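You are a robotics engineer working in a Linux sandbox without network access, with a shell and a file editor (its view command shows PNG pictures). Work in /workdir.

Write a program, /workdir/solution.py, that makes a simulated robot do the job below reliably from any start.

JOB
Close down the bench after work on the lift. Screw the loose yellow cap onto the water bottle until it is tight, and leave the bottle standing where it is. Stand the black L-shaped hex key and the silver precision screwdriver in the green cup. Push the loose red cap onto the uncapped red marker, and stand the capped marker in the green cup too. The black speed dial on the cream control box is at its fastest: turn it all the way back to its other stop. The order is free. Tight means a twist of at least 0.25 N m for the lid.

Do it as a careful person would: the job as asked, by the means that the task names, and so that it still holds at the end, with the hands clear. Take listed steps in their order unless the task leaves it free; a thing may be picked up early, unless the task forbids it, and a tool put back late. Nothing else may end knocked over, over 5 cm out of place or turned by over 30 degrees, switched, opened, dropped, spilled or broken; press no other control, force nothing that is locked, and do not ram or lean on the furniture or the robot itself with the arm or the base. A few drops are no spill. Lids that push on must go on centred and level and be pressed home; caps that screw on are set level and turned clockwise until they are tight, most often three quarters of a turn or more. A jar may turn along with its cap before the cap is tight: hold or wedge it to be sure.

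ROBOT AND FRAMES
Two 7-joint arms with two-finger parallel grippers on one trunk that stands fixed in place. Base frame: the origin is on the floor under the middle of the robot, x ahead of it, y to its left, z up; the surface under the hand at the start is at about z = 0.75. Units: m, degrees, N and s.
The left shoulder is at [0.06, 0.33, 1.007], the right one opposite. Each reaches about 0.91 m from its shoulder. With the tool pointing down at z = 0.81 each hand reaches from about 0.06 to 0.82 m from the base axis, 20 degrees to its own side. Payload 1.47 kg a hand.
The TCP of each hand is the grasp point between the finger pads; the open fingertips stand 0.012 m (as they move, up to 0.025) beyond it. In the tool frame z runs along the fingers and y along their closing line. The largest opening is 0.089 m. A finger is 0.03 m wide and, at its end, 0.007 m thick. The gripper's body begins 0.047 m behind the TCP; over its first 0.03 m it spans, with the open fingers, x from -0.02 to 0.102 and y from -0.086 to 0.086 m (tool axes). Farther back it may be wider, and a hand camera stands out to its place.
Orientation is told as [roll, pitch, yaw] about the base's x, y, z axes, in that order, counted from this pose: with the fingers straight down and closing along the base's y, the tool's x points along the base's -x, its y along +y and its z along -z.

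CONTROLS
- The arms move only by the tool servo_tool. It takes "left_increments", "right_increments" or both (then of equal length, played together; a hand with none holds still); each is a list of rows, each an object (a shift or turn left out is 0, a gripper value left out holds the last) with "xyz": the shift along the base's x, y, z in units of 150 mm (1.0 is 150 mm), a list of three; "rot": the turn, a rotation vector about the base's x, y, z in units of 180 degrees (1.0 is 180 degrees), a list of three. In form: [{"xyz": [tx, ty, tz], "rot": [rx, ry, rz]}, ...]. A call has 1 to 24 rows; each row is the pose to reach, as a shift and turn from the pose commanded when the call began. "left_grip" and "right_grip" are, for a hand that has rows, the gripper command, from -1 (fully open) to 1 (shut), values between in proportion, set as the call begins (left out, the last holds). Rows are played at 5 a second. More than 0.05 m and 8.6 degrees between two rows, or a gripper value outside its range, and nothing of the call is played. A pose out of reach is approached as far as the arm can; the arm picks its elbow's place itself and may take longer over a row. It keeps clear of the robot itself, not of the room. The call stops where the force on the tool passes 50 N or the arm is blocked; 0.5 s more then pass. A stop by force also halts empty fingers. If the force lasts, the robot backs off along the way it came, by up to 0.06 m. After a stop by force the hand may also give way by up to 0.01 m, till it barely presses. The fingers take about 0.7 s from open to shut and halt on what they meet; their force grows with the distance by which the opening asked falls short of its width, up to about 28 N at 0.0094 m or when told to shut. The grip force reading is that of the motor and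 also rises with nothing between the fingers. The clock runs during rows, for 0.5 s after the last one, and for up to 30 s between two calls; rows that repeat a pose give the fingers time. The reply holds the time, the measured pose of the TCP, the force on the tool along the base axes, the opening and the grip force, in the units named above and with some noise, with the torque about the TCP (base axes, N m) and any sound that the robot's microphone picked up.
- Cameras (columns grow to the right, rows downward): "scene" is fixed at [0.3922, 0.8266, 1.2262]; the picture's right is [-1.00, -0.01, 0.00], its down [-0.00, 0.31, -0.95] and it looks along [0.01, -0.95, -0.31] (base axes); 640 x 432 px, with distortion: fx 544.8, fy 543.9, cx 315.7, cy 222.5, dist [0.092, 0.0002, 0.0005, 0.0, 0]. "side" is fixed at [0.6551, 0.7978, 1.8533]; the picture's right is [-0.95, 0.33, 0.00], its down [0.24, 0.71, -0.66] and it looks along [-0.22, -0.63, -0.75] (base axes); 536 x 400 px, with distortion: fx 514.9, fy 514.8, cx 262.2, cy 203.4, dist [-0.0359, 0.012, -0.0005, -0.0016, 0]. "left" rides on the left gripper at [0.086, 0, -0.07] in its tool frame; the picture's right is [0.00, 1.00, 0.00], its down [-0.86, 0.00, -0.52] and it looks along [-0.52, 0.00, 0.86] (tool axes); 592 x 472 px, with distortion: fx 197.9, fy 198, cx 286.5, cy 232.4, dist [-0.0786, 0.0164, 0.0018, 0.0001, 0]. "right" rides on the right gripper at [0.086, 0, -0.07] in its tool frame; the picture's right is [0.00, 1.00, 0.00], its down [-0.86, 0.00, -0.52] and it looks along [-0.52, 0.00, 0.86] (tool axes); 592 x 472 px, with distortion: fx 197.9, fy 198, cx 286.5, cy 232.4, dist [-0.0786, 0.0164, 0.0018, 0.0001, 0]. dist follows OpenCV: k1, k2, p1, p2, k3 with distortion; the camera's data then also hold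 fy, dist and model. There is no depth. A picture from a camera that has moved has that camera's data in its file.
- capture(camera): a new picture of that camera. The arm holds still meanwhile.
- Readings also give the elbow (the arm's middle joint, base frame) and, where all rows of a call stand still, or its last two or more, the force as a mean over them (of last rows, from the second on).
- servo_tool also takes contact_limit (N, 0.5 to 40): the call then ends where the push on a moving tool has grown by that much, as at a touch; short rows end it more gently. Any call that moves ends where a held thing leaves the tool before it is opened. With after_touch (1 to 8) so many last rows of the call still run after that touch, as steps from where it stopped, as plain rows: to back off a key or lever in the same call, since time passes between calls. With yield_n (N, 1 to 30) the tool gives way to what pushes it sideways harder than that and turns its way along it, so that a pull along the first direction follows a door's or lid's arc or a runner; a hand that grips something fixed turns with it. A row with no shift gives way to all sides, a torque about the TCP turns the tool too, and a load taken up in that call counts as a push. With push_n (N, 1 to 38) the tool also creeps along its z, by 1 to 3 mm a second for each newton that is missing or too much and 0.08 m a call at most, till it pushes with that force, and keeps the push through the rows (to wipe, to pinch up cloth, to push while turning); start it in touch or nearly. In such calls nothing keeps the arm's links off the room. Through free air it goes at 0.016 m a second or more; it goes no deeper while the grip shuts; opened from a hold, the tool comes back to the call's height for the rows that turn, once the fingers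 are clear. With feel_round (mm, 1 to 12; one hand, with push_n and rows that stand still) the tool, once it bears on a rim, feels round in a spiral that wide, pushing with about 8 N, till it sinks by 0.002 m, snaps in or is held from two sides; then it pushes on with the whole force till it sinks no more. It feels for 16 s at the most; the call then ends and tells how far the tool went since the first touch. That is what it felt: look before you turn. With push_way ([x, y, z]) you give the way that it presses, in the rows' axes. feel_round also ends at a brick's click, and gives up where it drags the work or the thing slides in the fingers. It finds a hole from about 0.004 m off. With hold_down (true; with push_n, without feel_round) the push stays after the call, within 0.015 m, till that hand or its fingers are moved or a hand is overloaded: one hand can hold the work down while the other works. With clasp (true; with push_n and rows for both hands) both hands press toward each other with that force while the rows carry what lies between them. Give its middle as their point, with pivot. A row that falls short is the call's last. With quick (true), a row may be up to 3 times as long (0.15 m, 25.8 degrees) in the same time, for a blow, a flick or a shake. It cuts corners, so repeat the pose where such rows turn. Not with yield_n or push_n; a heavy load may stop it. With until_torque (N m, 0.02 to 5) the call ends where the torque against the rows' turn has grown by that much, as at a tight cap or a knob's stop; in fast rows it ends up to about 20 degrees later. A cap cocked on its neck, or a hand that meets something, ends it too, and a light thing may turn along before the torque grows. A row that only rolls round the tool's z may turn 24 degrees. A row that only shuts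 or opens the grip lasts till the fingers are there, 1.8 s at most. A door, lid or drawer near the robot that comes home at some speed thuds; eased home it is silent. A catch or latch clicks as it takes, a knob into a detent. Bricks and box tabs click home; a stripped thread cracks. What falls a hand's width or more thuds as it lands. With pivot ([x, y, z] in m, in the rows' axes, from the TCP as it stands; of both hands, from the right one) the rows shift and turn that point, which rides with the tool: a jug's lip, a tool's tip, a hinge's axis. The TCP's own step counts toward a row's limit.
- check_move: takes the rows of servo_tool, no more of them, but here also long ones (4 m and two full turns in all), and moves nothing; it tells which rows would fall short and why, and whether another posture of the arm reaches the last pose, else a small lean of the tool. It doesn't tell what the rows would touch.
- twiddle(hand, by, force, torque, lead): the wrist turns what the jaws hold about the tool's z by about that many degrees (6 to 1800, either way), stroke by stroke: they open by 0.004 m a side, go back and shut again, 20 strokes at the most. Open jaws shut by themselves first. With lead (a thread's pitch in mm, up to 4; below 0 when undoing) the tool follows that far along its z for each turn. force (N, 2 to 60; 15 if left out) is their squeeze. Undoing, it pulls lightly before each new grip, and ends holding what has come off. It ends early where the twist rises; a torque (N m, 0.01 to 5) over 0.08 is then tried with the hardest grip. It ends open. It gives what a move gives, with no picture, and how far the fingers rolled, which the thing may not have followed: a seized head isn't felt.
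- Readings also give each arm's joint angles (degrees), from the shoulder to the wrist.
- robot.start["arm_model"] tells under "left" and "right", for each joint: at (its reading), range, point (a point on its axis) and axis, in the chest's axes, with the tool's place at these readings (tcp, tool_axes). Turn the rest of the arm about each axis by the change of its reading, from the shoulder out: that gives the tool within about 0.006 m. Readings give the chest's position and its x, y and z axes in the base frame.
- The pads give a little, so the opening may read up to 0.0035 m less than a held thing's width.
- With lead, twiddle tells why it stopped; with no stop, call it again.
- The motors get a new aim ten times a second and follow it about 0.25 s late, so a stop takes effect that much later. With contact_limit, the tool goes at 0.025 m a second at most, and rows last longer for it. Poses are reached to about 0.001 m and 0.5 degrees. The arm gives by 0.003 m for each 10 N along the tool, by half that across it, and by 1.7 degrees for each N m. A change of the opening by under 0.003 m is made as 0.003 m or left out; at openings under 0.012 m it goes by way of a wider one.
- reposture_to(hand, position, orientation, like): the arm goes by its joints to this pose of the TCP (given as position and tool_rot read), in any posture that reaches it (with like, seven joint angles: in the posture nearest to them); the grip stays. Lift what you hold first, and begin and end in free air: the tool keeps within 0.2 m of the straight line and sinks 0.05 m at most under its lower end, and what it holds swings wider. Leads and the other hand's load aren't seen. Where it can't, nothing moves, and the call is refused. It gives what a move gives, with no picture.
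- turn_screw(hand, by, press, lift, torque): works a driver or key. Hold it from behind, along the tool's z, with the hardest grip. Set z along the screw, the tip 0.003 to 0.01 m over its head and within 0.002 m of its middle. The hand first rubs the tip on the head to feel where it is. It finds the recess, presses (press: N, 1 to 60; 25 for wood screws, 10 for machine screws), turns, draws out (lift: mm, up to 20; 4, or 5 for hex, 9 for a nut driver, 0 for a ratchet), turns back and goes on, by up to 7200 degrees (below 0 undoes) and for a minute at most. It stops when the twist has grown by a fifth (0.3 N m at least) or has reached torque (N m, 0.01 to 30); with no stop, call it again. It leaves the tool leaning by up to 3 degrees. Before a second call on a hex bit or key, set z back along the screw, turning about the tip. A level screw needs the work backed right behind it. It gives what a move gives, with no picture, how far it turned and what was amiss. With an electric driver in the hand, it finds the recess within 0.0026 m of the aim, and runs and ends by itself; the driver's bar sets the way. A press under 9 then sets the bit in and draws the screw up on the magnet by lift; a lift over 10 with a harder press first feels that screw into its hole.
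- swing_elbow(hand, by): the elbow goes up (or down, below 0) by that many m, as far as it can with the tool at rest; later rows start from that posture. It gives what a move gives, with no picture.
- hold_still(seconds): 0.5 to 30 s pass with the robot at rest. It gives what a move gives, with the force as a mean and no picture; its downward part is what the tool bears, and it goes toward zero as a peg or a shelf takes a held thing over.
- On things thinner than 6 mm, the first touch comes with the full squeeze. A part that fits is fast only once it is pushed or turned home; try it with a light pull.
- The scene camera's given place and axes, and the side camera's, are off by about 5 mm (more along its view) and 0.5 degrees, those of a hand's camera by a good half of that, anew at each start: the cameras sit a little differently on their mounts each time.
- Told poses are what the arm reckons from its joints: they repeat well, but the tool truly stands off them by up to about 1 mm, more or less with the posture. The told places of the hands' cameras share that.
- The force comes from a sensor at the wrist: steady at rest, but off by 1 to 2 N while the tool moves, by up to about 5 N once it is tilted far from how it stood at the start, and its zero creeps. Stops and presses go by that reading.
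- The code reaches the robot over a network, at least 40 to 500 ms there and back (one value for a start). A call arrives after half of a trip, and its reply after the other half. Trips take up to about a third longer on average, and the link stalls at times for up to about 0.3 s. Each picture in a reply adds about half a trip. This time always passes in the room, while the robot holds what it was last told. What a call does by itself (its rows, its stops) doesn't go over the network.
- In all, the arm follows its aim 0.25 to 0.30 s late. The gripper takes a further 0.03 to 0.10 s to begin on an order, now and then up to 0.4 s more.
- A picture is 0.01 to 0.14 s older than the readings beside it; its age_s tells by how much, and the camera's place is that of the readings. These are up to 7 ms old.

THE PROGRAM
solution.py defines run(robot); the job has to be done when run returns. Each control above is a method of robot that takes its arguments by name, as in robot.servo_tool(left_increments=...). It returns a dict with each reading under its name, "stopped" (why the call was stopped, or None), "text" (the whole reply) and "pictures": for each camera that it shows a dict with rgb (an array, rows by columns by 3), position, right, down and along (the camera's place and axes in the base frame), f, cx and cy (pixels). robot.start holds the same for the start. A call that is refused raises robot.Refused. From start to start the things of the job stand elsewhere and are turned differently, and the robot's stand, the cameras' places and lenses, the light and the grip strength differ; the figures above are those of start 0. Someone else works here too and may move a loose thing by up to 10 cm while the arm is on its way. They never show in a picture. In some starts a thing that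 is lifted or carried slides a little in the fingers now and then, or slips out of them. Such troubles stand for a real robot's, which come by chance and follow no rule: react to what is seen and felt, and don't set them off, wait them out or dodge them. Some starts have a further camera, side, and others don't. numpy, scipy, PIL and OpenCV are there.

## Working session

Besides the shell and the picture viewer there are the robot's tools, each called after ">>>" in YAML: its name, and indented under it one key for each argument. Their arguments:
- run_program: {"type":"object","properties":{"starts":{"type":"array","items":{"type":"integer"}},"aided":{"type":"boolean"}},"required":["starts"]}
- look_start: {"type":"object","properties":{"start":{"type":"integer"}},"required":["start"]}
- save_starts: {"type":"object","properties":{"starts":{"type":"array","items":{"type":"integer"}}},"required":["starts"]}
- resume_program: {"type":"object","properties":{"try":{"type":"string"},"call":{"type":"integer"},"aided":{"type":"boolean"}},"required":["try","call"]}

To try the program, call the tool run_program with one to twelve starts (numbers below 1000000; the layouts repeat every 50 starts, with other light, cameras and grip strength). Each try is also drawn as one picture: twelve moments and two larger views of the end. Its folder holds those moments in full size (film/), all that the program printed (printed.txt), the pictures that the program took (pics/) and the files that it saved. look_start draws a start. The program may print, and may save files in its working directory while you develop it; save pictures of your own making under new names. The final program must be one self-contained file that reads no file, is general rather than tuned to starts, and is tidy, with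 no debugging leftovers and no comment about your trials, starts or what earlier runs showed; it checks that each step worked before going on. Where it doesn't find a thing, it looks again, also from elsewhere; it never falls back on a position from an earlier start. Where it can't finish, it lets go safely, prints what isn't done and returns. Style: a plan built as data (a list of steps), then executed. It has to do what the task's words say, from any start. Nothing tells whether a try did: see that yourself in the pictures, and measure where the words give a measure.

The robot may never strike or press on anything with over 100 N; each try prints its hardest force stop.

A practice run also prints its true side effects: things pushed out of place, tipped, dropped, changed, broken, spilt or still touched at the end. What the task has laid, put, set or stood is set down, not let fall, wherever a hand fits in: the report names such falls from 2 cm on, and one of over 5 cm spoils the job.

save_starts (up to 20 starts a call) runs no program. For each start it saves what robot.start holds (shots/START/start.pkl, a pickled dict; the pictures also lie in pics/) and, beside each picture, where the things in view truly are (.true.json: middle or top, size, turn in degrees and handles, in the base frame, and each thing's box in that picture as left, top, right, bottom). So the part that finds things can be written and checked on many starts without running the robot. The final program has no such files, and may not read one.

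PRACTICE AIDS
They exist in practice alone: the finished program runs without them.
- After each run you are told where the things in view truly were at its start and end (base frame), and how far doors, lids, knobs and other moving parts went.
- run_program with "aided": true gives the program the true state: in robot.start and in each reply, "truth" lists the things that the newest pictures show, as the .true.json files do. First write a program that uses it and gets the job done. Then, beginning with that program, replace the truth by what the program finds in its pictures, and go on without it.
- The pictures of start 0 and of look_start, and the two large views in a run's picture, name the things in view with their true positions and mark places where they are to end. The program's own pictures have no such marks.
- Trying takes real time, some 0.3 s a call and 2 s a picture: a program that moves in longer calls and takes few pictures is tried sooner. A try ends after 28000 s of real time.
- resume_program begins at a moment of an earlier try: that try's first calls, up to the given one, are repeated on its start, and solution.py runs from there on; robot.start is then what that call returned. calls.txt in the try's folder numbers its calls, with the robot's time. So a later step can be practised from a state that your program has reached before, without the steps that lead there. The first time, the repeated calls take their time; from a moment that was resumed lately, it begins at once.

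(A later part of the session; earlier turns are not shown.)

>>> run_program:
  starts: [1045,1001,1006,1010,1014,1019,1023,1027,1031,1033,1036,1040]
  aided: false

```text
start 1045: the program ran to its end; ended at 573 s after 291 calls; force stops 0; side effects: none; picture: runs/053_start1045/film.png
truly, at the start (base frame, m): water bottle middle [0.559, 0.011, 0.856], turned 173.0 degrees; hex key middle [0.349, 0.357, 0.752], turned -8.0 degrees; plastic cup middle [0.425, 0.141, 0.8], turned -70.0 degrees; permanent marker middle [0.449, 0.05, 0.759], turned -90.0 degrees; precision screwdriver middle [0.511, -0.263, 0.759], turned -97.0 degrees; speed dial middle [0.742, 0.047, 0.804], turned to 70.0 degrees (shut 0.0, open 70.0); marker cap middle [0.37, 0.211, 0.773], turned -90.0 degrees
truly, at the end (base frame, m): water bottle middle [0.559, 0.01, 0.856], turned 173.0 degrees; hex key middle [0.434, 0.133, 0.801], turned 178.0 degrees; plastic cup middle [0.425, 0.141, 0.8], turned -70.0 degrees; permanent marker middle [0.425, 0.155, 0.813], turned 20.0 degrees; precision screwdriver middle [0.433, 0.128, 0.837], turned 30.0 degrees; speed dial middle [0.741, 0.047, 0.804], turned to 0.0 degrees (shut 0.0, open 70.0); network plug tab middle [0.434, -0.609, 0.77], turned to -0.0 degrees (shut 0.0, open 14.0); network plug middle [0.434, -0.608, 0.762], turned -174.0 degrees; ctrl key middle [0.43, -0.651, 0.774], slid to -0.0 (shut 0.0, open 0.002); fn key middle [0.432, -0.672, 0.774], slid to -0.0 (shut 0.0, open 0.002); shift key middle [0.449, -0.658, 0.774], slid to -0.0 (shut 0.0, open 0.002); caps key middle [0.467, -0.651, 0.774], slid to -0.0 (shut 0.0, open 0.002); super key middle [0.434, -0.69, 0.774], slid to -0.0 (shut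 0.0, open 0.002); tab key middle [0.485, -0.647, 0.774], slid to -0.0 (shut 0.0, open 0.002); z key middle [0.452, -0.688, 0.774], slid to -0.0 (shut 0.0, open 0.002); a key middle [0.47, -0.677, 0.774], slid to -0.0 (shut 0.0, open 0.002)
truly, parts that move: speed dial turns from 0 (shut) to 70 (open) degrees: 70 at the start, -0 to 70 on the way, 0 at the end; power switch turns from 0 (shut) to 20 (open) degrees: 20 at the start, 20 to 20 on the way, 20 at the end; down button slides from 0 (shut) to 3 (open) mm: -0 at the start, -0 to -0 on the way, -0 at the end; backtick key slides from 0 (shut) to 2 (open) mm: -0 at the start, -0 to -0 on the way, -0 at the end; ctrl key slides from 0 (shut) to 2 (open) mm: -0 at the start, -0 to -0 on the way, -0 at the end; probe button slides from 0 (shut) to 3 (open) mm: -0 at the start, -0 to -0 on the way, -0 at the end; up button slides from 0 (shut) to 3 (open) mm: -0 at the start, -0 to -0 on the way, -0 at the end; cycle button slides from 0 (shut) to 3 (open) mm: -0 at the start, -0 to -0 on the way, -0 at the end
done: screw the lid onto the bottle
done: turn the speed dial to slow
done: stand the hex key in the cup
done: make room round the cup
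done: stand the screwdriver in the cup
done: push the cap onto the marker
done: stand the marker in the cup

start 1001: the program ran to its end; ended at 786 s after 354 calls; force stops 0; side effects: none; picture: runs/053_start1001/film.png
truly, at the start (base frame, m): water bottle middle [0.403, -0.146, 0.856], turned -78.0 degrees; hex key middle [0.45, 0.377, 0.752], turned -3.0 degrees; plastic cup middle [0.567, -0.152, 0.8], turned -64.0 degrees; permanent marker middle [0.499, 0.0, 0.759], turned -90.0 degrees; precision screwdriver middle [0.374, -0.415, 0.759], turned 106.0 degrees; speed dial middle [0.792, -0.003, 0.804], turned to 70.0 degrees (shut 0.0, open 70.0); marker cap middle [0.42, 0.161, 0.773], turned -90.0 degrees
truly, at the end (base frame, m): water bottle middle [0.402, -0.147, 0.856], turned -80.0 degrees; hex key middle [0.56, -0.154, 0.798], turned 54.0 degrees; plastic cup middle [0.567, -0.152, 0.8], turned -64.0 degrees; permanent marker middle [0.581, -0.137, 0.818], turned -149.0 degrees; precision screwdriver middle [0.567, -0.175, 0.837], turned -54.0 degrees; speed dial middle [0.794, -0.004, 0.804], turned to 0.0 degrees (shut 0.0, open 70.0); network plug tab middle [0.484, -0.659, 0.77], turned to -0.0 degrees (shut 0.0, open 14.0); network plug middle [0.484, -0.658, 0.762], turned -174.0 degrees; ctrl key middle [0.48, -0.701, 0.774], slid to -0.0 (shut 0.0, open 0.002); lid middle [0.402, -0.147, 0.96], turned -19.0 degrees; fn key middle [0.482, -0.722, 0.774], slid to -0.0 (shut 0.0, open 0.002); shift key middle [0.499, -0.708, 0.774], slid to -0.0 (shut 0.0, open 0.002); caps key middle [0.517, -0.701, 0.774], slid to -0.0 (shut 0.0, open 0.002); super key middle [0.484, -0.74, 0.774], slid to -0.0 (shut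 0.0, open 0.002); tab key middle [0.535, -0.697, 0.774], slid to -0.0 (shut 0.0, open 0.002); z key middle [0.502, -0.738, 0.774], slid to -0.0 (shut 0.0, open 0.002)
truly, parts that move: speed dial turns from 0 (shut) to 70 (open) degrees: 70 at the start, -0 to 70 on the way, 0 at the end; power switch turns from 0 (shut) to 20 (open) degrees: 20 at the start, 20 to 20 on the way, 20 at the end; down button slides from 0 (shut) to 3 (open) mm: -0 at the start, -0 to -0 on the way, -0 at the end; probe button slides from 0 (shut) to 3 (open) mm: -0 at the start, -0 to -0 on the way, -0 at the end; up button slides from 0 (shut) to 3 (open) mm: -0 at the start, -0 to -0 on the way, -0 at the end; cycle button slides from 0 (shut) to 3 (open) mm: -0 at the start, -0 to -0 on the way, -0 at the end; emergency stop slides from 0 (shut) to 7 (open) mm: 0 at the start, 0 to 0 on the way, 0 at the end; esc key slides from 0 (shut) to 2 (open) mm: -0 at the start, -0 to -0 on the way, -0 at the end
screw the lid onto the bottle: the lid slipped from the fingers
stand the hex key in the cup: the key slipped from the fingers
done: screw the lid onto the bottle
done: turn the speed dial to slow
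done: stand the hex key in the cup
done: make room round the cup
done: stand the screwdriver in the cup
done: push the cap onto the marker
done: stand the marker in the cup

start 1006: the program ran to its end; ended at 499 s after 246 calls; force stops 0; side effects: none; picture: runs/053_start1006/film.png
truly, at the start (base frame, m): water bottle middle [0.568, -0.303, 0.856], turned 146.0 degrees; hex key middle [0.468, 0.364, 0.752], turned -178.0 degrees; plastic cup middle [0.474, -0.107, 0.8], turned -124.0 degrees; permanent marker middle [0.449, 0.0, 0.759], turned -90.0 degrees; precision screwdriver middle [0.349, -0.47, 0.759], turned -101.0 degrees; speed dial middle [0.742, -0.003, 0.804], turned to 70.0 degrees (shut 0.0, open 70.0); marker cap middle [0.37, 0.161, 0.773], turned -90.0 degrees; ctrl key middle [0.43, -0.701, 0.774], slid to -0.0 (shut 0.0, open 0.002); network plug tab middle [0.434, -0.659, 0.77], turned to -0.0 degrees (shut 0.0, open 14.0); fn key middle [0.432, -0.722, 0.774], slid to -0.0 (shut 0.0, open 0.002); shift key middle [0.449, -0.708, 0.774], slid to -0.0 (shut 0.0, open 0.002); super key middle [0.434, -0.74, 0.774], slid to -0.0 (shut 0.0, open 0.002); network plug middle [0.434, -0.658, 0.762], turned -174.0 degrees; alt key middle [0.436, -0.759, 0.774], slid to -0.0 (shut 0.0, open 0.002); caps key middle [0.467, -0.701, 0.774], slid to -0.0 (shut 0.0, open 0.002); z key middle [0.452, -0.738, 0.774], slid to -0.0 (shut 0.0, open 0.002)
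truly, at the end (base frame, m): water bottle middle [0.566, -0.304, 0.856], turned 145.0 degrees; hex key middle [0.461, -0.109, 0.802], turned 37.0 degrees; plastic cup middle [0.474, -0.107, 0.8], turned -124.0 degrees; permanent marker middle [0.468, -0.119, 0.813], turned 125.0 degrees; precision screwdriver middle [0.486, -0.114, 0.837], turned -58.0 degrees; speed dial middle [0.743, -0.004, 0.804], turned to 0.0 degrees (shut 0.0, open 70.0); lid middle [0.566, -0.304, 0.96], turned -60.0 degrees; network plug tab middle [0.434, -0.659, 0.77], turned to -0.0 degrees (shut 0.0, open 14.0); network plug middle [0.434, -0.658, 0.762], turned -174.0 degrees; ctrl key middle [0.43, -0.701, 0.774], slid to -0.0 (shut 0.0, open 0.002); shift key middle [0.449, -0.708, 0.774], slid to -0.0 (shut 0.0, open 0.002); fn key middle [0.432, -0.722, 0.774], slid to -0.0 (shut 0.0, open 0.002); caps key middle [0.467, -0.701, 0.774], slid to -0.0 (shut 0.0, open 0.002); tab key middle [0.485, -0.697, 0.774], slid to -0.0 (shut 0.0, open 0.002); super key middle [0.434, -0.74, 0.774], slid to -0.0 (shut 0.0, open 0.002); backtick key middle [0.503, -0.69, 0.774], slid to -0.0 (shut 0.0, open 0.002)
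truly, parts that move: speed dial turns from 0 (shut) to 70 (open) degrees: 70 at the start, -0 to 70 on the way, 0 at the end; ctrl key slides from 0 (shut) to 2 (open) mm: -0 at the start, -0 to -0 on the way, -0 at the end; network plug tab turns from 0 (shut) to 14 (open) degrees: -0 at the start, -0 to -0 on the way, -0 at the end; fn key slides from 0 (shut) to 2 (open) mm: -0 at the start, -0 to -0 on the way, -0 at the end; shift key slides from 0 (shut) to 2 (open) mm: -0 at the start, -0 to -0 on the way, -0 at the end; super key slides from 0 (shut) to 2 (open) mm: -0 at the start, -0 to -0 on the way, -0 at the end; alt key slides from 0 (shut) to 2 (open) mm: -0 at the start, -0 to -0 on the way, -0 at the end; caps key slides from 0 (shut) to 2 (open) mm: -0 at the start, -0 to -0 on the way, -0 at the end
done: screw the lid onto the bottle
done: turn the speed dial to slow
done: stand the hex key in the cup
done: make room round the cup
done: stand the screwdriver in the cup
done: push the cap onto the marker
done: stand the marker in the cup

start 1010: the program ran to its end; ended at 761 s after 352 calls; force stops 0; side effects: none; picture: runs/053_start1010/film.png
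truly, at the start (base frame, m): water bottle middle [0.538, 0.01, 0.856], turned -176.0 degrees; hex key middle [0.48, 0.448, 0.752], turned 68.0 degrees; plastic cup middle [0.481, 0.185, 0.8], turned 51.0 degrees; permanent marker middle [0.449, 0.1, 0.759], turned -90.0 degrees; precision screwdriver middle [0.37, -0.164, 0.759], turned -95.0 degrees; speed dial middle [0.742, 0.097, 0.804], turned to 70.0 degrees (shut 0.0, open 70.0); marker cap middle [0.37, 0.261, 0.773], turned -90.0 degrees; short test block middle [0.65, 0.3, 0.787], turned -93.0 degrees; usb stick middle [0.614, -0.017, 0.754], turned -20.0 degrees
truly, at the end (base frame, m): water bottle middle [0.538, 0.01, 0.856], turned -175.0 degrees; hex key middle [0.469, 0.169, 0.801], turned 60.0 degrees; plastic cup middle [0.481, 0.185, 0.8], turned 51.0 degrees; permanent marker middle [0.478, 0.164, 0.819], turned 128.0 degrees; precision screwdriver middle [0.486, 0.194, 0.837], turned -142.0 degrees; speed dial middle [0.742, 0.097, 0.804], turned to 0.0 degrees (shut 0.0, open 70.0); network plug tab middle [0.434, -0.559, 0.77], turned to -0.0 degrees (shut 0.0, open 14.0); ctrl key middle [0.43, -0.601, 0.774], slid to -0.0 (shut 0.0, open 0.002); network plug middle [0.434, -0.558, 0.762], turned -174.0 degrees; fn key middle [0.432, -0.622, 0.774], slid to -0.0 (shut 0.0, open 0.002); shift key middle [0.449, -0.608, 0.774], slid to -0.0 (shut 0.0, open 0.002); super key middle [0.434, -0.64, 0.774], slid to -0.0 (shut 0.0, open 0.002); caps key middle [0.467, -0.601, 0.774], slid to -0.0 (shut 0.0, open 0.002); z key middle [0.452, -0.638, 0.774], slid to -0.0 (shut 0.0, open 0.002); alt key middle [0.436, -0.659, 0.774], slid to -0.0 (shut 0.0, open 0.002); tab key middle [0.485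, -0.597, 0.774], slid to -0.0 (shut 0.0, open 0.002)
truly, parts that move: speed dial turns from 0 (shut) to 70 (open) degrees: 70 at the start, -0 to 70 on the way, 0 at the end; power switch turns from 0 (shut) to 20 (open) degrees: 20 at the start, 20 to 20 on the way, 20 at the end; down button slides from 0 (shut) to 3 (open) mm: -0 at the start, -0 to -0 on the way, -0 at the end; probe button slides from 0 (shut) to 3 (open) mm: -0 at the start, -0 to -0 on the way, -0 at the end; up button slides from 0 (shut) to 3 (open) mm: -0 at the start, -0 to -0 on the way, -0 at the end; ctrl key slides from 0 (shut) to 2 (open) mm: -0 at the start, -0 to -0 on the way, -0 at the end; backtick key slides from 0 (shut) to 2 (open) mm: -0 at the start, -0 to -0 on the way, -0 at the end; tab key slides from 0 (shut) to 2 (open) mm: -0 at the start, -0 to -0 on the way, -0 at the end
stand the hex key in the cup: the key slipped from the fingers
stand the hex key in the cup: the key slipped from the fingers
stand the hex key in the cup: the key slipped from the fingers
done: screw the lid onto the bottle
done: turn the speed dial to slow
done: stand the hex key in the cup
done: make room round the cup
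done: stand the screwdriver in the cup
done: push the cap onto the marker
done: stand the marker in the cup

start 1014: the program ran to its end; ended at 615 s after 317 calls; force stops 0; side effects: none; picture: runs/053_start1014/film.png
truly, at the start (base frame, m): water bottle middle [0.335, -0.145, 0.856], turned -22.0 degrees; hex key middle [0.308, 0.179, 0.752], turned -23.0 degrees; plastic cup middle [0.37, 0.025, 0.8], turned 150.0 degrees; permanent marker middle [0.399, 0.1, 0.759], turned -90.0 degrees; precision screwdriver middle [0.423, -0.231, 0.759], turned 175.0 degrees; speed dial middle [0.692, 0.097, 0.804], turned to 70.0 degrees (shut 0.0, open 70.0); marker cap middle [0.32, 0.261, 0.773], turned -90.0 degrees; lid middle [0.6, -0.1, 0.756], turned -90.0 degrees; usb stick middle [0.564, -0.017, 0.754], turned -20.0 degrees
truly, at the end (base frame, m): water bottle middle [0.334, -0.145, 0.856], turned -23.0 degrees; hex key middle [0.379, 0.017, 0.8], turned 135.0 degrees; plastic cup middle [0.368, 0.025, 0.8], turned 150.0 degrees; permanent marker middle [0.376, 0.011, 0.813], turned 123.0 degrees; precision screwdriver middle [0.352, 0.025, 0.837], turned -160.0 degrees; speed dial middle [0.692, 0.097, 0.804], turned to 0.0 degrees (shut 0.0, open 70.0); network plug tab middle [0.384, -0.559, 0.77], turned to -0.0 degrees (shut 0.0, open 14.0); ctrl key middle [0.38, -0.601, 0.774], slid to -0.0 (shut 0.0, open 0.002); network plug middle [0.384, -0.558, 0.762], turned -174.0 degrees; fn key middle [0.382, -0.622, 0.774], slid to -0.0 (shut 0.0, open 0.002); shift key middle [0.399, -0.608, 0.774], slid to -0.0 (shut 0.0, open 0.002); caps key middle [0.417, -0.601, 0.774], slid to -0.0 (shut 0.0, open 0.002); super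 key middle [0.384, -0.64, 0.774], slid to -0.0 (shut 0.0, open 0.002); tab key middle [0.435, -0.597, 0.774], slid to -0.0 (shut 0.0, open 0.002); z key middle [0.402, -0.638, 0.774], slid to -0.0 (shut 0.0, open 0.002); a key middle [0.42, -0.627, 0.774], slid to -0.0 (shut 0.0, open 0.002)
truly, parts that move: speed dial turns from 0 (shut) to 70 (open) degrees: 70 at the start, -0 to 70 on the way, 0 at the end; power switch turns from 0 (shut) to 20 (open) degrees: 20 at the start, 20 to 20 on the way, 20 at the end; down button slides from 0 (shut) to 3 (open) mm: -0 at the start, -0 to -0 on the way, -0 at the end; probe button slides from 0 (shut) to 3 (open) mm: -0 at the start, -0 to -0 on the way, -0 at the end; up button slides from 0 (shut) to 3 (open) mm: -0 at the start, -0 to -0 on the way, -0 at the end; cycle button slides from 0 (shut) to 3 (open) mm: -0 at the start, -0 to -0 on the way, -0 at the end; esc key slides from 0 (shut) to 2 (open) mm: -0 at the start, -0 to -0 on the way, -0 at the end; backtick key slides from 0 (shut) to 2 (open) mm: -0 at the start, -0 to -0 on the way, -0 at the end
push the cap onto the marker: the cap slipped from the fingers
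done: screw the lid onto the bottle
done: turn the speed dial to slow
done: stand the hex key in the cup
done: make room round the cup
done: stand the screwdriver in the cup
done: push the cap onto the marker
done: stand the marker in the cup

start 1019: the program ran to its end; ended at 662 s after 262 calls; force stops 0; side effects: none; picture: runs/053_start1019/film.png
truly, at the start (base frame, m): water bottle middle [0.526, -0.097, 0.856], turned 107.0 degrees; hex key middle [0.465, 0.125, 0.752], turned 103.0 degrees; plastic cup middle [0.615, 0.194, 0.8], turned 79.0 degrees; permanent marker middle [0.499, 0.05, 0.759], turned -90.0 degrees; precision screwdriver middle [0.429, -0.281, 0.759], turned 135.0 degrees; speed dial middle [0.792, 0.047, 0.804], turned to 70.0 degrees (shut 0.0, open 70.0); marker cap middle [0.42, 0.211, 0.773], turned -90.0 degrees
truly, at the end (base frame, m): water bottle middle [0.526, -0.097, 0.856], turned 106.0 degrees; hex key middle [0.625, 0.183, 0.799], turned 162.0 degrees; plastic cup middle [0.615, 0.194, 0.8], turned 79.0 degrees; permanent marker middle [0.603, 0.2, 0.813], turned 9.0 degrees; precision screwdriver middle [0.629, 0.175, 0.84], turned -15.0 degrees; speed dial middle [0.792, 0.047, 0.804], turned to 0.0 degrees (shut 0.0, open 70.0); network plug tab middle [0.484, -0.609, 0.77], turned to -0.0 degrees (shut 0.0, open 14.0); network plug middle [0.484, -0.608, 0.762], turned -174.0 degrees; ctrl key middle [0.48, -0.651, 0.774], slid to -0.0 (shut 0.0, open 0.002); fn key middle [0.482, -0.672, 0.774], slid to -0.0 (shut 0.0, open 0.002); shift key middle [0.499, -0.658, 0.774], slid to -0.0 (shut 0.0, open 0.002); super key middle [0.484, -0.69, 0.774], slid to -0.0 (shut 0.0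, open 0.002); caps key middle [0.517, -0.651, 0.774], slid to -0.0 (shut 0.0, open 0.002); z key middle [0.502, -0.688, 0.774], slid to -0.0 (shut 0.0, open 0.002); alt key middle [0.486, -0.709, 0.774], slid to -0.0 (shut 0.0, open 0.002); tab key middle [0.535, -0.647, 0.774], slid to -0.0 (shut 0.0, open 0.002)
truly, parts that move: speed dial turns from 0 (shut) to 70 (open) degrees: 70 at the start, -0 to 70 on the way, 0 at the end; down button slides from 0 (shut) to 3 (open) mm: -0 at the start, -0 to -0 on the way, -0 at the end; power switch turns from 0 (shut) to 20 (open) degrees: 20 at the start, 20 to 20 on the way, 20 at the end; probe button slides from 0 (shut) to 3 (open) mm: -0 at the start, -0 to -0 on the way, -0 at the end; up button slides from 0 (shut) to 3 (open) mm: -0 at the start, -0 to -0 on the way, -0 at the end; cycle button slides from 0 (shut) to 3 (open) mm: -0 at the start, -0 to -0 on the way, -0 at the end; emergency stop slides from 0 (shut) to 7 (open) mm: 0 at the start, 0 to 0 on the way, 0 at the end; shift key slides from 0 (shut) to 2 (open) mm: -0 at the start, -0 to -0 on the way, -0 at the end
done: screw the lid onto the bottle
done: turn the speed dial to slow
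done: stand the hex key in the cup
done: make room round the cup
done: stand the screwdriver in the cup
done: push the cap onto the marker
done: stand the marker in the cup

start 1023: the program ran to its end; ended at 651 s after 320 calls; force stops 0; side effects: none; picture: runs/053_start1023/film.png
truly, at the start (base frame, m): water bottle middle [0.534, -0.057, 0.856], turned -26.0 degrees; hex key middle [0.417, 0.141, 0.752], turned 137.0 degrees; plastic cup middle [0.539, 0.222, 0.8], turned -167.0 degrees; permanent marker middle [0.499, 0.05, 0.759], turned -90.0 degrees; precision screwdriver middle [0.628, -0.282, 0.759], turned -30.0 degrees; speed dial middle [0.792, 0.047, 0.804], turned to 70.0 degrees (shut 0.0, open 70.0); marker cap middle [0.42, 0.211, 0.773], turned -90.0 degrees
truly, at the end (base frame, m): water bottle middle [0.534, -0.057, 0.856], turned -27.0 degrees; hex key middle [0.599, 0.198, 0.802], turned 137.0 degrees; plastic cup middle [0.603, 0.208, 0.8], turned -168.0 degrees; permanent marker middle [0.588, 0.195, 0.819], turned 33.0 degrees; precision screwdriver middle [0.613, 0.192, 0.835], turned -86.0 degrees; speed dial middle [0.791, 0.048, 0.804], turned to -0.0 degrees (shut 0.0, open 70.0); network plug tab middle [0.484, -0.609, 0.77], turned to -0.0 degrees (shut 0.0, open 14.0); network plug middle [0.484, -0.608, 0.762], turned -174.0 degrees; ctrl key middle [0.48, -0.651, 0.774], slid to -0.0 (shut 0.0, open 0.002); fn key middle [0.482, -0.672, 0.774], slid to -0.0 (shut 0.0, open 0.002); shift key middle [0.499, -0.658, 0.774], slid to -0.0 (shut 0.0, open 0.002); super key middle [0.484, -0.69, 0.774], slid to -0.0 (shut 0.0, open 0.002); caps key middle [0.517, -0.651, 0.774], slid to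 -0.0 (shut 0.0, open 0.002); z key middle [0.502, -0.688, 0.774], slid to -0.0 (shut 0.0, open 0.002); alt key middle [0.486, -0.709, 0.774], slid to -0.0 (shut 0.0, open 0.002); tab key middle [0.535, -0.647, 0.774], slid to -0.0 (shut 0.0, open 0.002)
truly, parts that move: speed dial turns from 0 (shut) to 70 (open) degrees: 70 at the start, -0 to 70 on the way, -0 at the end; down button slides from 0 (shut) to 3 (open) mm: -0 at the start, -0 to -0 on the way, -0 at the end; power switch turns from 0 (shut) to 20 (open) degrees: 20 at the start, 20 to 20 on the way, 20 at the end; probe button slides from 0 (shut) to 3 (open) mm: -0 at the start, -0 to -0 on the way, -0 at the end; up button slides from 0 (shut) to 3 (open) mm: -0 at the start, -0 to -0 on the way, -0 at the end; cycle button slides from 0 (shut) to 3 (open) mm: -0 at the start, -0 to -0 on the way, -0 at the end; emergency stop slides from 0 (shut) to 7 (open) mm: 0 at the start, 0 to 0 on the way, 0 at the end; ctrl key slides from 0 (shut) to 2 (open) mm: -0 at the start, -0 to -0 on the way, -0 at the end
done: screw the lid onto the bottle
done: turn the speed dial to slow
done: stand the hex key in the cup
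done: make room round the cup
done: stand the screwdriver in the cup
done: push the cap onto the marker
done: stand the marker in the cup

start 1027: the program ran to its end; ended at 559 s after 239 calls; force stops 0; side effects: none; picture: runs/053_start1027/film.png
truly, at the start (base frame, m): water bottle middle [0.327, -0.205, 0.856], turned -137.0 degrees; hex key middle [0.437, -0.024, 0.752], turned 98.0 degrees; plastic cup middle [0.41, 0.146, 0.8], turned -8.0 degrees; permanent marker middle [0.399, 0.05, 0.759], turned -90.0 degrees; precision screwdriver middle [0.501, -0.278, 0.759], turned -35.0 degrees; speed dial middle [0.692, 0.047, 0.804], turned to 70.0 degrees (shut 0.0, open 70.0); usb stick middle [0.564, -0.067, 0.754], turned -20.0 degrees; marker cap middle [0.32, 0.211, 0.773], turned -90.0 degrees; lid middle [0.6, -0.15, 0.756], turned -90.0 degrees
truly, at the end (base frame, m): water bottle middle [0.327, -0.205, 0.856], turned -137.0 degrees; hex key middle [0.411, 0.161, 0.802], turned -90.0 degrees; plastic cup middle [0.41, 0.146, 0.8], turned -8.0 degrees; permanent marker middle [0.397, 0.147, 0.813], turned 16.0 degrees; precision screwdriver middle [0.418, 0.135, 0.837], turned 142.0 degrees; speed dial middle [0.691, 0.048, 0.804], turned to -0.0 degrees (shut 0.0, open 70.0); network plug tab middle [0.384, -0.609, 0.77], turned to -0.0 degrees (shut 0.0, open 14.0); lid middle [0.327, -0.205, 0.96], turned -23.0 degrees; network plug middle [0.384, -0.608, 0.762], turned -174.0 degrees; ctrl key middle [0.38, -0.651, 0.774], slid to -0.0 (shut 0.0, open 0.002); shift key middle [0.399, -0.658, 0.774], slid to -0.0 (shut 0.0, open 0.002); fn key middle [0.382, -0.672, 0.774], slid to -0.0 (shut 0.0, open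 0.002); caps key middle [0.417, -0.651, 0.774], slid to -0.0 (shut 0.0, open 0.002); tab key middle [0.435, -0.647, 0.774], slid to -0.0 (shut 0.0, open 0.002); super key middle [0.384, -0.69, 0.774], slid to -0.0 (shut 0.0, open 0.002); backtick key middle [0.453, -0.64, 0.774], slid to -0.0 (shut 0.0, open 0.002)
truly, parts that move: speed dial turns from 0 (shut) to 70 (open) degrees: 70 at the start, -0 to 70 on the way, -0 at the end; power switch turns from 0 (shut) to 20 (open) degrees: 20 at the start, 20 to 20 on the way, 20 at the end; down button slides from 0 (shut) to 3 (open) mm: -0 at the start, -0 to -0 on the way, -0 at the end; probe button slides from 0 (shut) to 3 (open) mm: -0 at the start, -0 to -0 on the way, -0 at the end; up button slides from 0 (shut) to 3 (open) mm: -0 at the start, -0 to -0 on the way, -0 at the end; cycle button slides from 0 (shut) to 3 (open) mm: -0 at the start, -0 to -0 on the way, -0 at the end; emergency stop slides from 0 (shut) to 7 (open) mm: 0 at the start, 0 to 0 on the way, 0 at the end; esc key slides from 0 (shut) to 2 (open) mm: -0 at the start, -0 to -0 on the way, -0 at the end
done: screw the lid onto the bottle
done: turn the speed dial to slow
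done: stand the hex key in the cup
done: make room round the cup
done: stand the screwdriver in the cup
done: push the cap onto the marker
done: stand the marker in the cup

start 1031: the program ran to its end; ended at 560 s after 274 calls; force stops 0; side effects: none; picture: runs/053_start1031/film.png
truly, at the start (base frame, m): water bottle middle [0.399, -0.055, 0.856], turned -23.0 degrees; hex key middle [0.55, 0.415, 0.752], turned -101.0 degrees; plastic cup middle [0.4, 0.182, 0.8], turned -156.0 degrees; permanent marker middle [0.449, 0.1, 0.759], turned -90.0 degrees; precision screwdriver middle [0.395, -0.21, 0.759], turned 86.0 degrees; speed dial middle [0.742, 0.097, 0.804], turned to 70.0 degrees (shut 0.0, open 70.0); marker cap middle [0.37, 0.261, 0.773], turned -90.0 degrees; short test block middle [0.65, 0.3, 0.787], turned -93.0 degrees
truly, at the end (base frame, m): water bottle middle [0.398, -0.055, 0.856], turned -23.0 degrees; hex key middle [0.397, 0.199, 0.801], turned -89.0 degrees; plastic cup middle [0.401, 0.182, 0.8], turned -156.0 degrees; permanent marker middle [0.39, 0.174, 0.813], turned -144.0 degrees; precision screwdriver middle [0.422, 0.19, 0.837], turned 40.0 degrees; speed dial middle [0.742, 0.097, 0.804], turned to 0.0 degrees (shut 0.0, open 70.0); network plug tab middle [0.434, -0.559, 0.77], turned to -0.0 degrees (shut 0.0, open 14.0); ctrl key middle [0.43, -0.601, 0.774], slid to -0.0 (shut 0.0, open 0.002); network plug middle [0.434, -0.558, 0.762], turned -174.0 degrees; fn key middle [0.432, -0.622, 0.774], slid to -0.0 (shut 0.0, open 0.002); shift key middle [0.449, -0.608, 0.774], slid to -0.0 (shut 0.0, open 0.002); super key middle [0.434, -0.64, 0.774], slid to -0.0 (shut 0.0, open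 0.002); caps key middle [0.467, -0.601, 0.774], slid to -0.0 (shut 0.0, open 0.002); z key middle [0.452, -0.638, 0.774], slid to -0.0 (shut 0.0, open 0.002); alt key middle [0.436, -0.659, 0.774], slid to -0.0 (shut 0.0, open 0.002); tab key middle [0.485, -0.597, 0.774], slid to -0.0 (shut 0.0, open 0.002)
truly, parts that move: speed dial turns from 0 (shut) to 70 (open) degrees: 70 at the start, -0 to 70 on the way, 0 at the end; power switch turns from 0 (shut) to 20 (open) degrees: 20 at the start, 20 to 20 on the way, 20 at the end; down button slides from 0 (shut) to 3 (open) mm: -0 at the start, -0 to -0 on the way, -0 at the end; probe button slides from 0 (shut) to 3 (open) mm: -0 at the start, -0 to -0 on the way, -0 at the end; up button slides from 0 (shut) to 3 (open) mm: -0 at the start, -0 to -0 on the way, -0 at the end; ctrl key slides from 0 (shut) to 2 (open) mm: -0 at the start, -0 to -0 on the way, -0 at the end; backtick key slides from 0 (shut) to 2 (open) mm: -0 at the start, -0 to -0 on the way, -0 at the end; tab key slides from 0 (shut) to 2 (open) mm: -0 at the start, -0 to -0 on the way, -0 at the end
done: screw the lid onto the bottle
done: turn the speed dial to slow
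done: stand the hex key in the cup
done: make room round the cup
done: stand the screwdriver in the cup
done: push the cap onto the marker
done: stand the marker in the cup

start 1033: the program ran to its end; ended at 613 s after 302 calls; force stops 0; side effects: none; picture: runs/053_start1033/film.png
truly, at the start (base frame, m): water bottle middle [0.477, 0.131, 0.856], turned -22.0 degrees; hex key middle [0.504, 0.296, 0.752], turned -57.0 degrees; plastic cup middle [0.57, 0.1, 0.8], turned -90.0 degrees; permanent marker middle [0.449, 0.05, 0.759], turned -90.0 degrees; precision screwdriver middle [0.464, -0.077, 0.759], turned 33.0 degrees; speed dial middle [0.742, 0.047, 0.804], turned to 70.0 degrees (shut 0.0, open 70.0); marker cap middle [0.37, 0.211, 0.773], turned -90.0 degrees; short test block middle [0.65, 0.25, 0.787], turned -93.0 degrees; usb stick middle [0.614, -0.067, 0.754], turned -20.0 degrees
truly, at the end (base frame, m): water bottle middle [0.477, 0.131, 0.856], turned -23.0 degrees; hex key middle [0.573, 0.088, 0.8], turned 132.0 degrees; plastic cup middle [0.57, 0.1, 0.8], turned -90.0 degrees; permanent marker middle [0.583, 0.094, 0.813], turned -149.0 degrees; precision screwdriver middle [0.557, 0.12, 0.84], turned 124.0 degrees; speed dial middle [0.742, 0.047, 0.804], turned to -0.0 degrees (shut 0.0, open 70.0); network plug tab middle [0.434, -0.609, 0.77], turned to -0.0 degrees (shut 0.0, open 14.0); network plug middle [0.434, -0.608, 0.762], turned -174.0 degrees; ctrl key middle [0.43, -0.651, 0.774], slid to -0.0 (shut 0.0, open 0.002); fn key middle [0.432, -0.672, 0.774], slid to -0.0 (shut 0.0, open 0.002); shift key middle [0.449, -0.658, 0.774], slid to -0.0 (shut 0.0, open 0.002); caps key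 middle [0.467, -0.651, 0.774], slid to -0.0 (shut 0.0, open 0.002); super key middle [0.434, -0.69, 0.774], slid to -0.0 (shut 0.0, open 0.002); tab key middle [0.485, -0.647, 0.774], slid to -0.0 (shut 0.0, open 0.002); z key middle [0.452, -0.688, 0.774], slid to -0.0 (shut 0.0, open 0.002); a key middle [0.47, -0.677, 0.774], slid to -0.0 (shut 0.0, open 0.002)
truly, parts that move: speed dial turns from 0 (shut) to 70 (open) degrees: 70 at the start, -0 to 70 on the way, -0 at the end; power switch turns from 0 (shut) to 20 (open) degrees: 20 at the start, 20 to 20 on the way, 20 at the end; down button slides from 0 (shut) to 3 (open) mm: -0 at the start, -0 to -0 on the way, -0 at the end; backtick key slides from 0 (shut) to 2 (open) mm: -0 at the start, -0 to -0 on the way, -0 at the end; ctrl key slides from 0 (shut) to 2 (open) mm: -0 at the start, -0 to -0 on the way, -0 at the end; probe button slides from 0 (shut) to 3 (open) mm: -0 at the start, -0 to -0 on the way, -0 at the end; up button slides from 0 (shut) to 3 (open) mm: -0 at the start, -0 to -0 on the way, -0 at the end; cycle button slides from 0 (shut) to 3 (open) mm: -0 at the start, -0 to -0 on the way, -0 at the end
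stand the hex key in the cup: the key slipped from the fingers
stand the hex key in the cup: the key slipped from the fingers
stand the hex key in the cup: the key slipped from the fingers
done: screw the lid onto the bottle
done: turn the speed dial to slow
done: stand the hex key in the cup
done: make room round the cup
done: stand the screwdriver in the cup
done: push the cap onto the marker
done: stand the marker in the cup

start 1036: the program ran to its end; ended at 831 s after 407 calls; force stops 0; side effects: none; picture: runs/053_start1036/film.png
truly, at the start (base frame, m): water bottle middle [0.516, 0.014, 0.856], turned -166.0 degrees; hex key middle [0.408, 0.396, 0.752], turned -152.0 degrees; plastic cup middle [0.385, 0.201, 0.8], turned -100.0 degrees; permanent marker middle [0.399, 0.05, 0.759], turned -90.0 degrees; precision screwdriver middle [0.35, -0.175, 0.759], turned 10.0 degrees; speed dial middle [0.692, 0.047, 0.804], turned to 70.0 degrees (shut 0.0, open 70.0); marker cap middle [0.32, 0.211, 0.773], turned -90.0 degrees; usb stick middle [0.564, -0.067, 0.754], turned -20.0 degrees; lid middle [0.6, -0.15, 0.756], turned -90.0 degrees; short test block middle [0.6, 0.25, 0.787], turned -93.0 degrees
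truly, at the end (base frame, m): water bottle middle [0.516, 0.013, 0.856], turned -166.0 degrees; hex key middle [0.369, 0.202, 0.802], turned -12.0 degrees; plastic cup middle [0.381, 0.201, 0.8], turned -98.0 degrees; permanent marker middle [0.384, 0.217, 0.813], turned -3.0 degrees; precision screwdriver middle [0.363, 0.207, 0.835], turned 144.0 degrees; speed dial middle [0.692, 0.047, 0.804], turned to -0.0 degrees (shut 0.0, open 70.0); network plug tab middle [0.384, -0.609, 0.77], turned to -0.0 degrees (shut 0.0, open 14.0); network plug middle [0.384, -0.608, 0.762], turned -174.0 degrees; ctrl key middle [0.38, -0.651, 0.774], slid to -0.0 (shut 0.0, open 0.002); shift key middle [0.399, -0.658, 0.774], slid to -0.0 (shut 0.0, open 0.002); fn key middle [0.382, -0.672, 0.774], slid to -0.0 (shut 0.0, open 0.002); caps key middle [0.417, -0.651, 0.774], slid to -0.0 (shut 0.0, open 0.002); tab key middle [0.435, -0.647, 0.774], slid to -0.0 (shut 0.0, open 0.002); super key middle [0.384, -0.69, 0.774], slid to -0.0 (shut 0.0, open 0.002); backtick key middle [0.453, -0.64, 0.774], slid to -0.0 (shut 0.0, open 0.002); z key middle [0.402, -0.688, 0.774], slid to -0.0 (shut 0.0, open 0.002)
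truly, parts that move: speed dial turns from 0 (shut) to 70 (open) degrees: 70 at the start, -0 to 70 on the way, -0 at the end; power switch turns from 0 (shut) to 20 (open) degrees: 20 at the start, 20 to 20 on the way, 20 at the end; down button slides from 0 (shut) to 3 (open) mm: -0 at the start, -0 to -0 on the way, -0 at the end; probe button slides from 0 (shut) to 3 (open) mm: -0 at the start, -0 to -0 on the way, -0 at the end; up button slides from 0 (shut) to 3 (open) mm: -0 at the start, -0 to -0 on the way, -0 at the end; cycle button slides from 0 (shut) to 3 (open) mm: -0 at the start, -0 to -0 on the way, -0 at the end; emergency stop slides from 0 (shut) to 7 (open) mm: 0 at the start, 0 to 0 on the way, 0 at the end; shift key slides from 0 (shut) to 2 (open) mm: -0 at the start, -0 to -0 on the way, -0 at the end
stand the screwdriver in the cup: the screwdriver slipped from the fingers
stand the screwdriver in the cup: the screwdriver slipped from the fingers
done: screw the lid onto the bottle
done: turn the speed dial to slow
done: stand the hex key in the cup
done: make room round the cup
done: stand the screwdriver in the cup
done: push the cap onto the marker
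done: stand the marker in the cup

start 1040: the program ran to its end; ended at 1480 s after 749 calls; force stops 1, the hardest at 50 N; side effects: none; picture: runs/053_start1040/film.png
truly, at the start (base frame, m): water bottle middle [0.498, 0.034, 0.856], turned 170.0 degrees; hex key middle [0.479, 0.33, 0.752], turned -13.0 degrees; plastic cup middle [0.508, 0.198, 0.8], turned 138.0 degrees; permanent marker middle [0.449, 0.1, 0.759], turned -90.0 degrees; precision screwdriver middle [0.327, -0.073, 0.759], turned -73.0 degrees; speed dial middle [0.742, 0.097, 0.804], turned to 70.0 degrees (shut 0.0, open 70.0); marker cap middle [0.37, 0.261, 0.773], turned -90.0 degrees
truly, at the end (base frame, m): water bottle middle [0.499, 0.034, 0.856], turned 171.0 degrees; hex key middle [0.51, 0.195, 0.797], turned 104.0 degrees; plastic cup middle [0.514, 0.198, 0.8], turned 143.0 degrees; permanent marker middle [0.512, 0.192, 0.813], turned -100.0 degrees; precision screwdriver middle [0.53, 0.2, 0.837], turned -5.0 degrees; speed dial middle [0.742, 0.097, 0.804], turned to 0.0 degrees (shut 0.0, open 70.0); network plug tab middle [0.434, -0.559, 0.77], turned to -0.0 degrees (shut 0.0, open 14.0); ctrl key middle [0.43, -0.601, 0.774], slid to -0.0 (shut 0.0, open 0.002); network plug middle [0.434, -0.558, 0.762], turned -174.0 degrees; fn key middle [0.432, -0.622, 0.774], slid to -0.0 (shut 0.0, open 0.002); shift key middle [0.449, -0.608, 0.774], slid to -0.0 (shut 0.0, open 0.002); super key middle [0.434, -0.64, 0.774], slid to -0.0 (shut 0.0, open 0.002); caps key middle [0.467, -0.601, 0.774], slid to -0.0 (shut 0.0, open 0.002); z key middle [0.452, -0.638, 0.774], slid to -0.0 (shut 0.0, open 0.002); alt key middle [0.436,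 -0.659, 0.774], slid to -0.0 (shut 0.0, open 0.002); tab key middle [0.485, -0.597, 0.774], slid to -0.0 (shut 0.0, open 0.002)
truly, parts that move: speed dial turns from 0 (shut) to 70 (open) degrees: 70 at the start, -0 to 70 on the way, 0 at the end; power switch turns from 0 (shut) to 20 (open) degrees: 20 at the start, 20 to 20 on the way, 20 at the end; down button slides from 0 (shut) to 3 (open) mm: -0 at the start, -0 to -0 on the way, -0 at the end; probe button slides from 0 (shut) to 3 (open) mm: -0 at the start, -0 to -0 on the way, -0 at the end; up button slides from 0 (shut) to 3 (open) mm: -0 at the start, -0 to -0 on the way, -0 at the end; ctrl key slides from 0 (shut) to 2 (open) mm: -0 at the start, -0 to -0 on the way, -0 at the end; backtick key slides from 0 (shut) to 2 (open) mm: -0 at the start, -0 to -0 on the way, -0 at the end; tab key slides from 0 (shut) to 2 (open) mm: -0 at the start, -0 to -0 on the way, -0 at the end
stand the hex key in the cup: the key slipped from the fingers
stand the hex key in the cup: the key slipped from the fingers
stand the marker in the cup: the capped marker does not go down into the cup
stand the marker in the cup: the capped marker does not go down into the cup
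stand the marker in the cup: the capped marker does not go down into the cup
stand the marker in the cup: the capped marker does not go down into the cup
let go: found no place to set down the capped marker
stand the marker in the cup: the capped marker does not go down into the cup
stand the marker in the cup: the capped marker does not go down into the cup
done: screw the lid onto the bottle
done: turn the speed dial to slow
done: stand the hex key in the cup
done: make room round the cup
done: stand the screwdriver in the cup
done: push the cap onto the marker
done: stand the marker in the cup
```

View /workdir/runs/053_start1040/film.png

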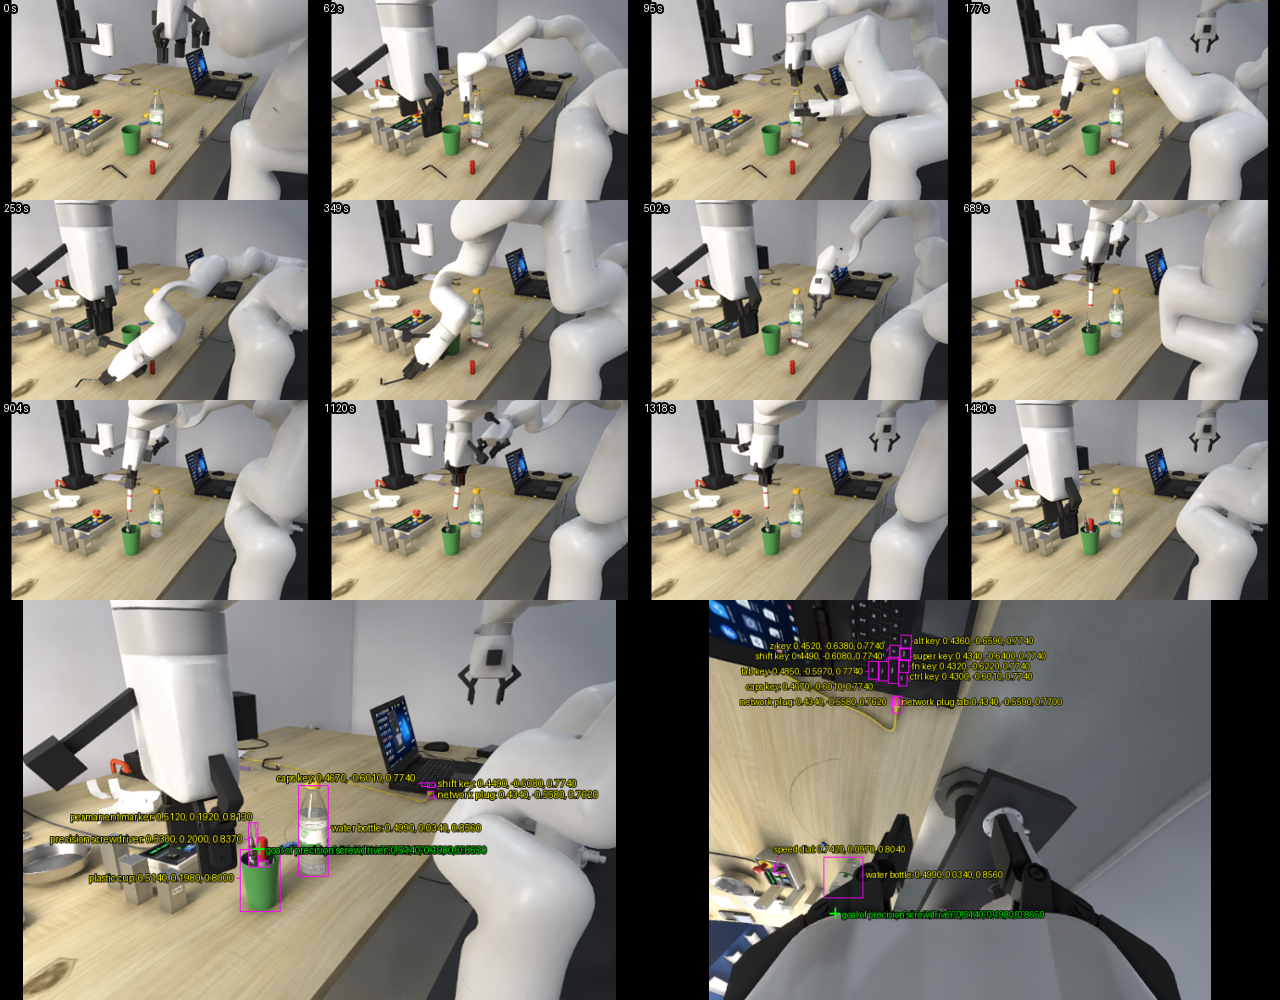

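```bash
cd /workdir; cat dev/cupshow.py; awk '$4!="check_move"{printf "%s:%s%s ",$1,substr($4,1,1),(NF>4?"["$5" "$6" "$7"]":"")}' runs/053_start1040/calls.txt | cut -c1-100; ls runs/053_start1040/pics | grep png | tr '\n' ' ' | sed 's/.png//g; s/_left/L/g; s/_right/R/g'; echo; python dev/cuptrack.py 053_start1023 "(0.539,0.222)" | tr '\n' ';' | cut -c1-1500
```

```text
exec(open('dev/off.py').read())
from PIL import Image
r=sys.argv[1]; c=np.array(eval(sys.argv[2])+(0,)); T0=shifted(SHAPES['cup'].rests[0],c); sh=SHAPES['cup']; ims=[]
for f in sorted(glob.glob(rundir(r)+'/pics/*.json')):
    n=int(f.split('/')[-1][:3])
    if 'left' not in f and 'right' not in f or 'true' in f or not int(sys.argv[3])<=n<=int(sys.argv[4]): continue
    p=json.load(open(f)); p['rgb']=np.array(Image.open(f[:-5]+'.png').convert('RGB'))
    v=View(p,told_camera(p),WOOD,[]); v.cues()
    px=v.project(at(T0,(0,0,.05))[None])[0]
    if v.depth(at(T0,(0,0,.05))[None])[0]<0.03 or not(0<px[0]<590 and 0<px[1]<400): continue
    im=tile(v,[('cup',T0)],pad=50); cv2.putText(im,f.split('/')[-1][:-5],(5,20),0,.7,(0,255,255),2); ims.append(im)
    tcp=v.camera@np.linalg.inv(frame((0.086,0,-0.07),(-0.52,0,0.86),(0,1,0))); print(n,mm(tcp[:3,3]),tcp[:3,2].round(2),tcp[:3,0].round(2))
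sheet(ims[:12])
2:s 3:s 4:c 6:s 7:s 8:c 10:s 11:c 13:s 14:c 16:s 18:s 19:c 20:s 21:s 22:c 23:s 24:s 25:s 26:s 28:s 3
000L 000R 000_scene 000_side 005L 010R 014L 017R 024R 027R 041L 044L 052R 053L 055R 056L 058R 059L 065R 066L 069L 070R 096L 106L 109L 113L 124L 127L 141L 148R 151R 173R 177L 180R 186L 189L 202L 207L 210L 225L 228R 231L 234R 240L 243L 254L 261R 266L 273L 282R 285R 295R 301L 307R 316R 320R 323R 333L 336L 347R 348L 350R 351L 358R 359L 368L 374R 380L 386R 396L 401R 411L 415R 426L 430R 441L 446R 457L 461R 473L 477R 488L 493R 505L 509R 520L 524R 534L 538R 550L 554R 567L 571R 582L 586R 598L 602R 613L 617R 629L 633R 644L 648R 660L 664R 676L 680R 692L 696R 707L 711R 724L 728R 738L 742R 754L 758R 770L 774R 785L 789R 795L 804L 
005_left [0.3, -2.6] 0.96 d 0.37;014_left [-0.6, -1.0] 0.90 d 0.34;044_left [-1.2, 0.8] 0.94 d 0.38;124_right [3.2, -0.1] 0.88 d 0.20;128_right [3.1, -1.5] 0.89 d 0.17;141_right [2.7, 0.4] 0.87 d 0.19;
```

```bash
cd /workdir && python - <<'E'
import cv2,numpy as np,glob
ims=[]
for n in (295,368,374,396,401,457,461,785,795):
    f=glob.glob(f'runs/053_start1040/pics/{n}_*.png')[0]; im=cv2.imread(f)[90:400,130:450]; im=cv2.resize(im,None,fx=1.4,fy=1.4,interpolation=cv2.INTER_CUBIC); cv2.putText(im,f.split('/')[-1],(5,20),0,.7,(0,255,255),2); ims.append(im)
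cv2.imwrite('dev/m.png',np.vstack([np.hstack(ims[k:k+3]) for k in (0,3,6)]))
E
sed -n '335,420p' runs/053_start1040/calls.txt | awk '{printf "%s@%s%s ",$1,$2,substr($4,1,3)}'; echo;  python dev/cuptrack.py 053_start1023 "(0.603,0.208)" | tr '\n' ';' | cut -c1-600
```

```text
335@653.0che 336@657.8ser 337@657.9cap 338@659.1che 339@660.8ser 340@664.7rep 341@664.8che 342@666.6ser 343@666.7cap 344@667.7che 345@668.7ser 346@670.6ser 347@671.8ser 348@672.5che 349@677.9ser 350@680.2ser 351@680.4che 352@682.9ser 353@683.0cap 354@683.4che 355@688.9ser 356@691.1ser 357@691.2cap 358@692.2che 359@693.2ser 360@696.3ser 361@697.7ser 362@698.4che 363@703.8ser 364@706.1ser 365@706.3che 366@709.0ser 367@709.1cap 368@709.5che 369@715.0ser 370@716.0ser 371@716.2cap 372@717.1che 373@718.2ser 374@721.2ser 375@722.7ser 376@723.3che 377@728.9ser 378@730.0ser 379@730.2che 380@733.3ser 381@733.4cap 382@733.9che 383@739.4ser 384@741.6ser 385@741.7cap 386@742.7che 387@743.7ser 388@746.8ser 389@748.2ser 390@748.9che 391@754.3ser 392@756.4ser 393@756.9che 394@762.4ser 395@766.0ser 396@766.1cap 397@766.5che 398@772.0ser 399@773.1ser 400@773.2cap 401@773.9che 402@774.9ser 403@780.4ser 404@782.1ser 405@784.4ser 406@785.1che 407@790.5ser 408@791.6ser 409@791.7che 410@793.6ser 411@793.7cap 412@794.1che 413@799.5ser 414@801.0ser 415@801.1cap 416@802.1che 417@803.2ser 418@808.6ser 419@810.4ser 420@812.6ser 
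124_right [-12.3, 24.5] 0.64 d 0.23;128_right [-33.3, 21.3] 0.77 d 0.20;165_left [-2.1, -1.2] 0.95 d 0.27;169_right [1.8, -1.3] 0.90 d 0.37;177_left [-0.3, -1.6] 0.84 d 0.25;181_right [3.0, -0.8] 0.83 d 0.36;187_left [-1.4, 0.7] 0.95 d 0.24;192_right [0.2, -0.5] 0.84 d 0.37;197_left [-1.3, 2.4] 0.83 d 0.14;207_left [-0.5, 0.2] 0.95 d 0.23;231_left [-1.2, 1.7] 0.87 d 0.37;237_right [-7.1, 2.7] 0.97 d 0.12;246_right [2.9, -0.3] 0.78 d 0.24;329_right [4.1, -1.3] 0.75 d 0.40;339_left [-0.1, -0.3] 0.61 d 0.35;346_right [0.5, -0.8] 0.67 d 0.42;
```

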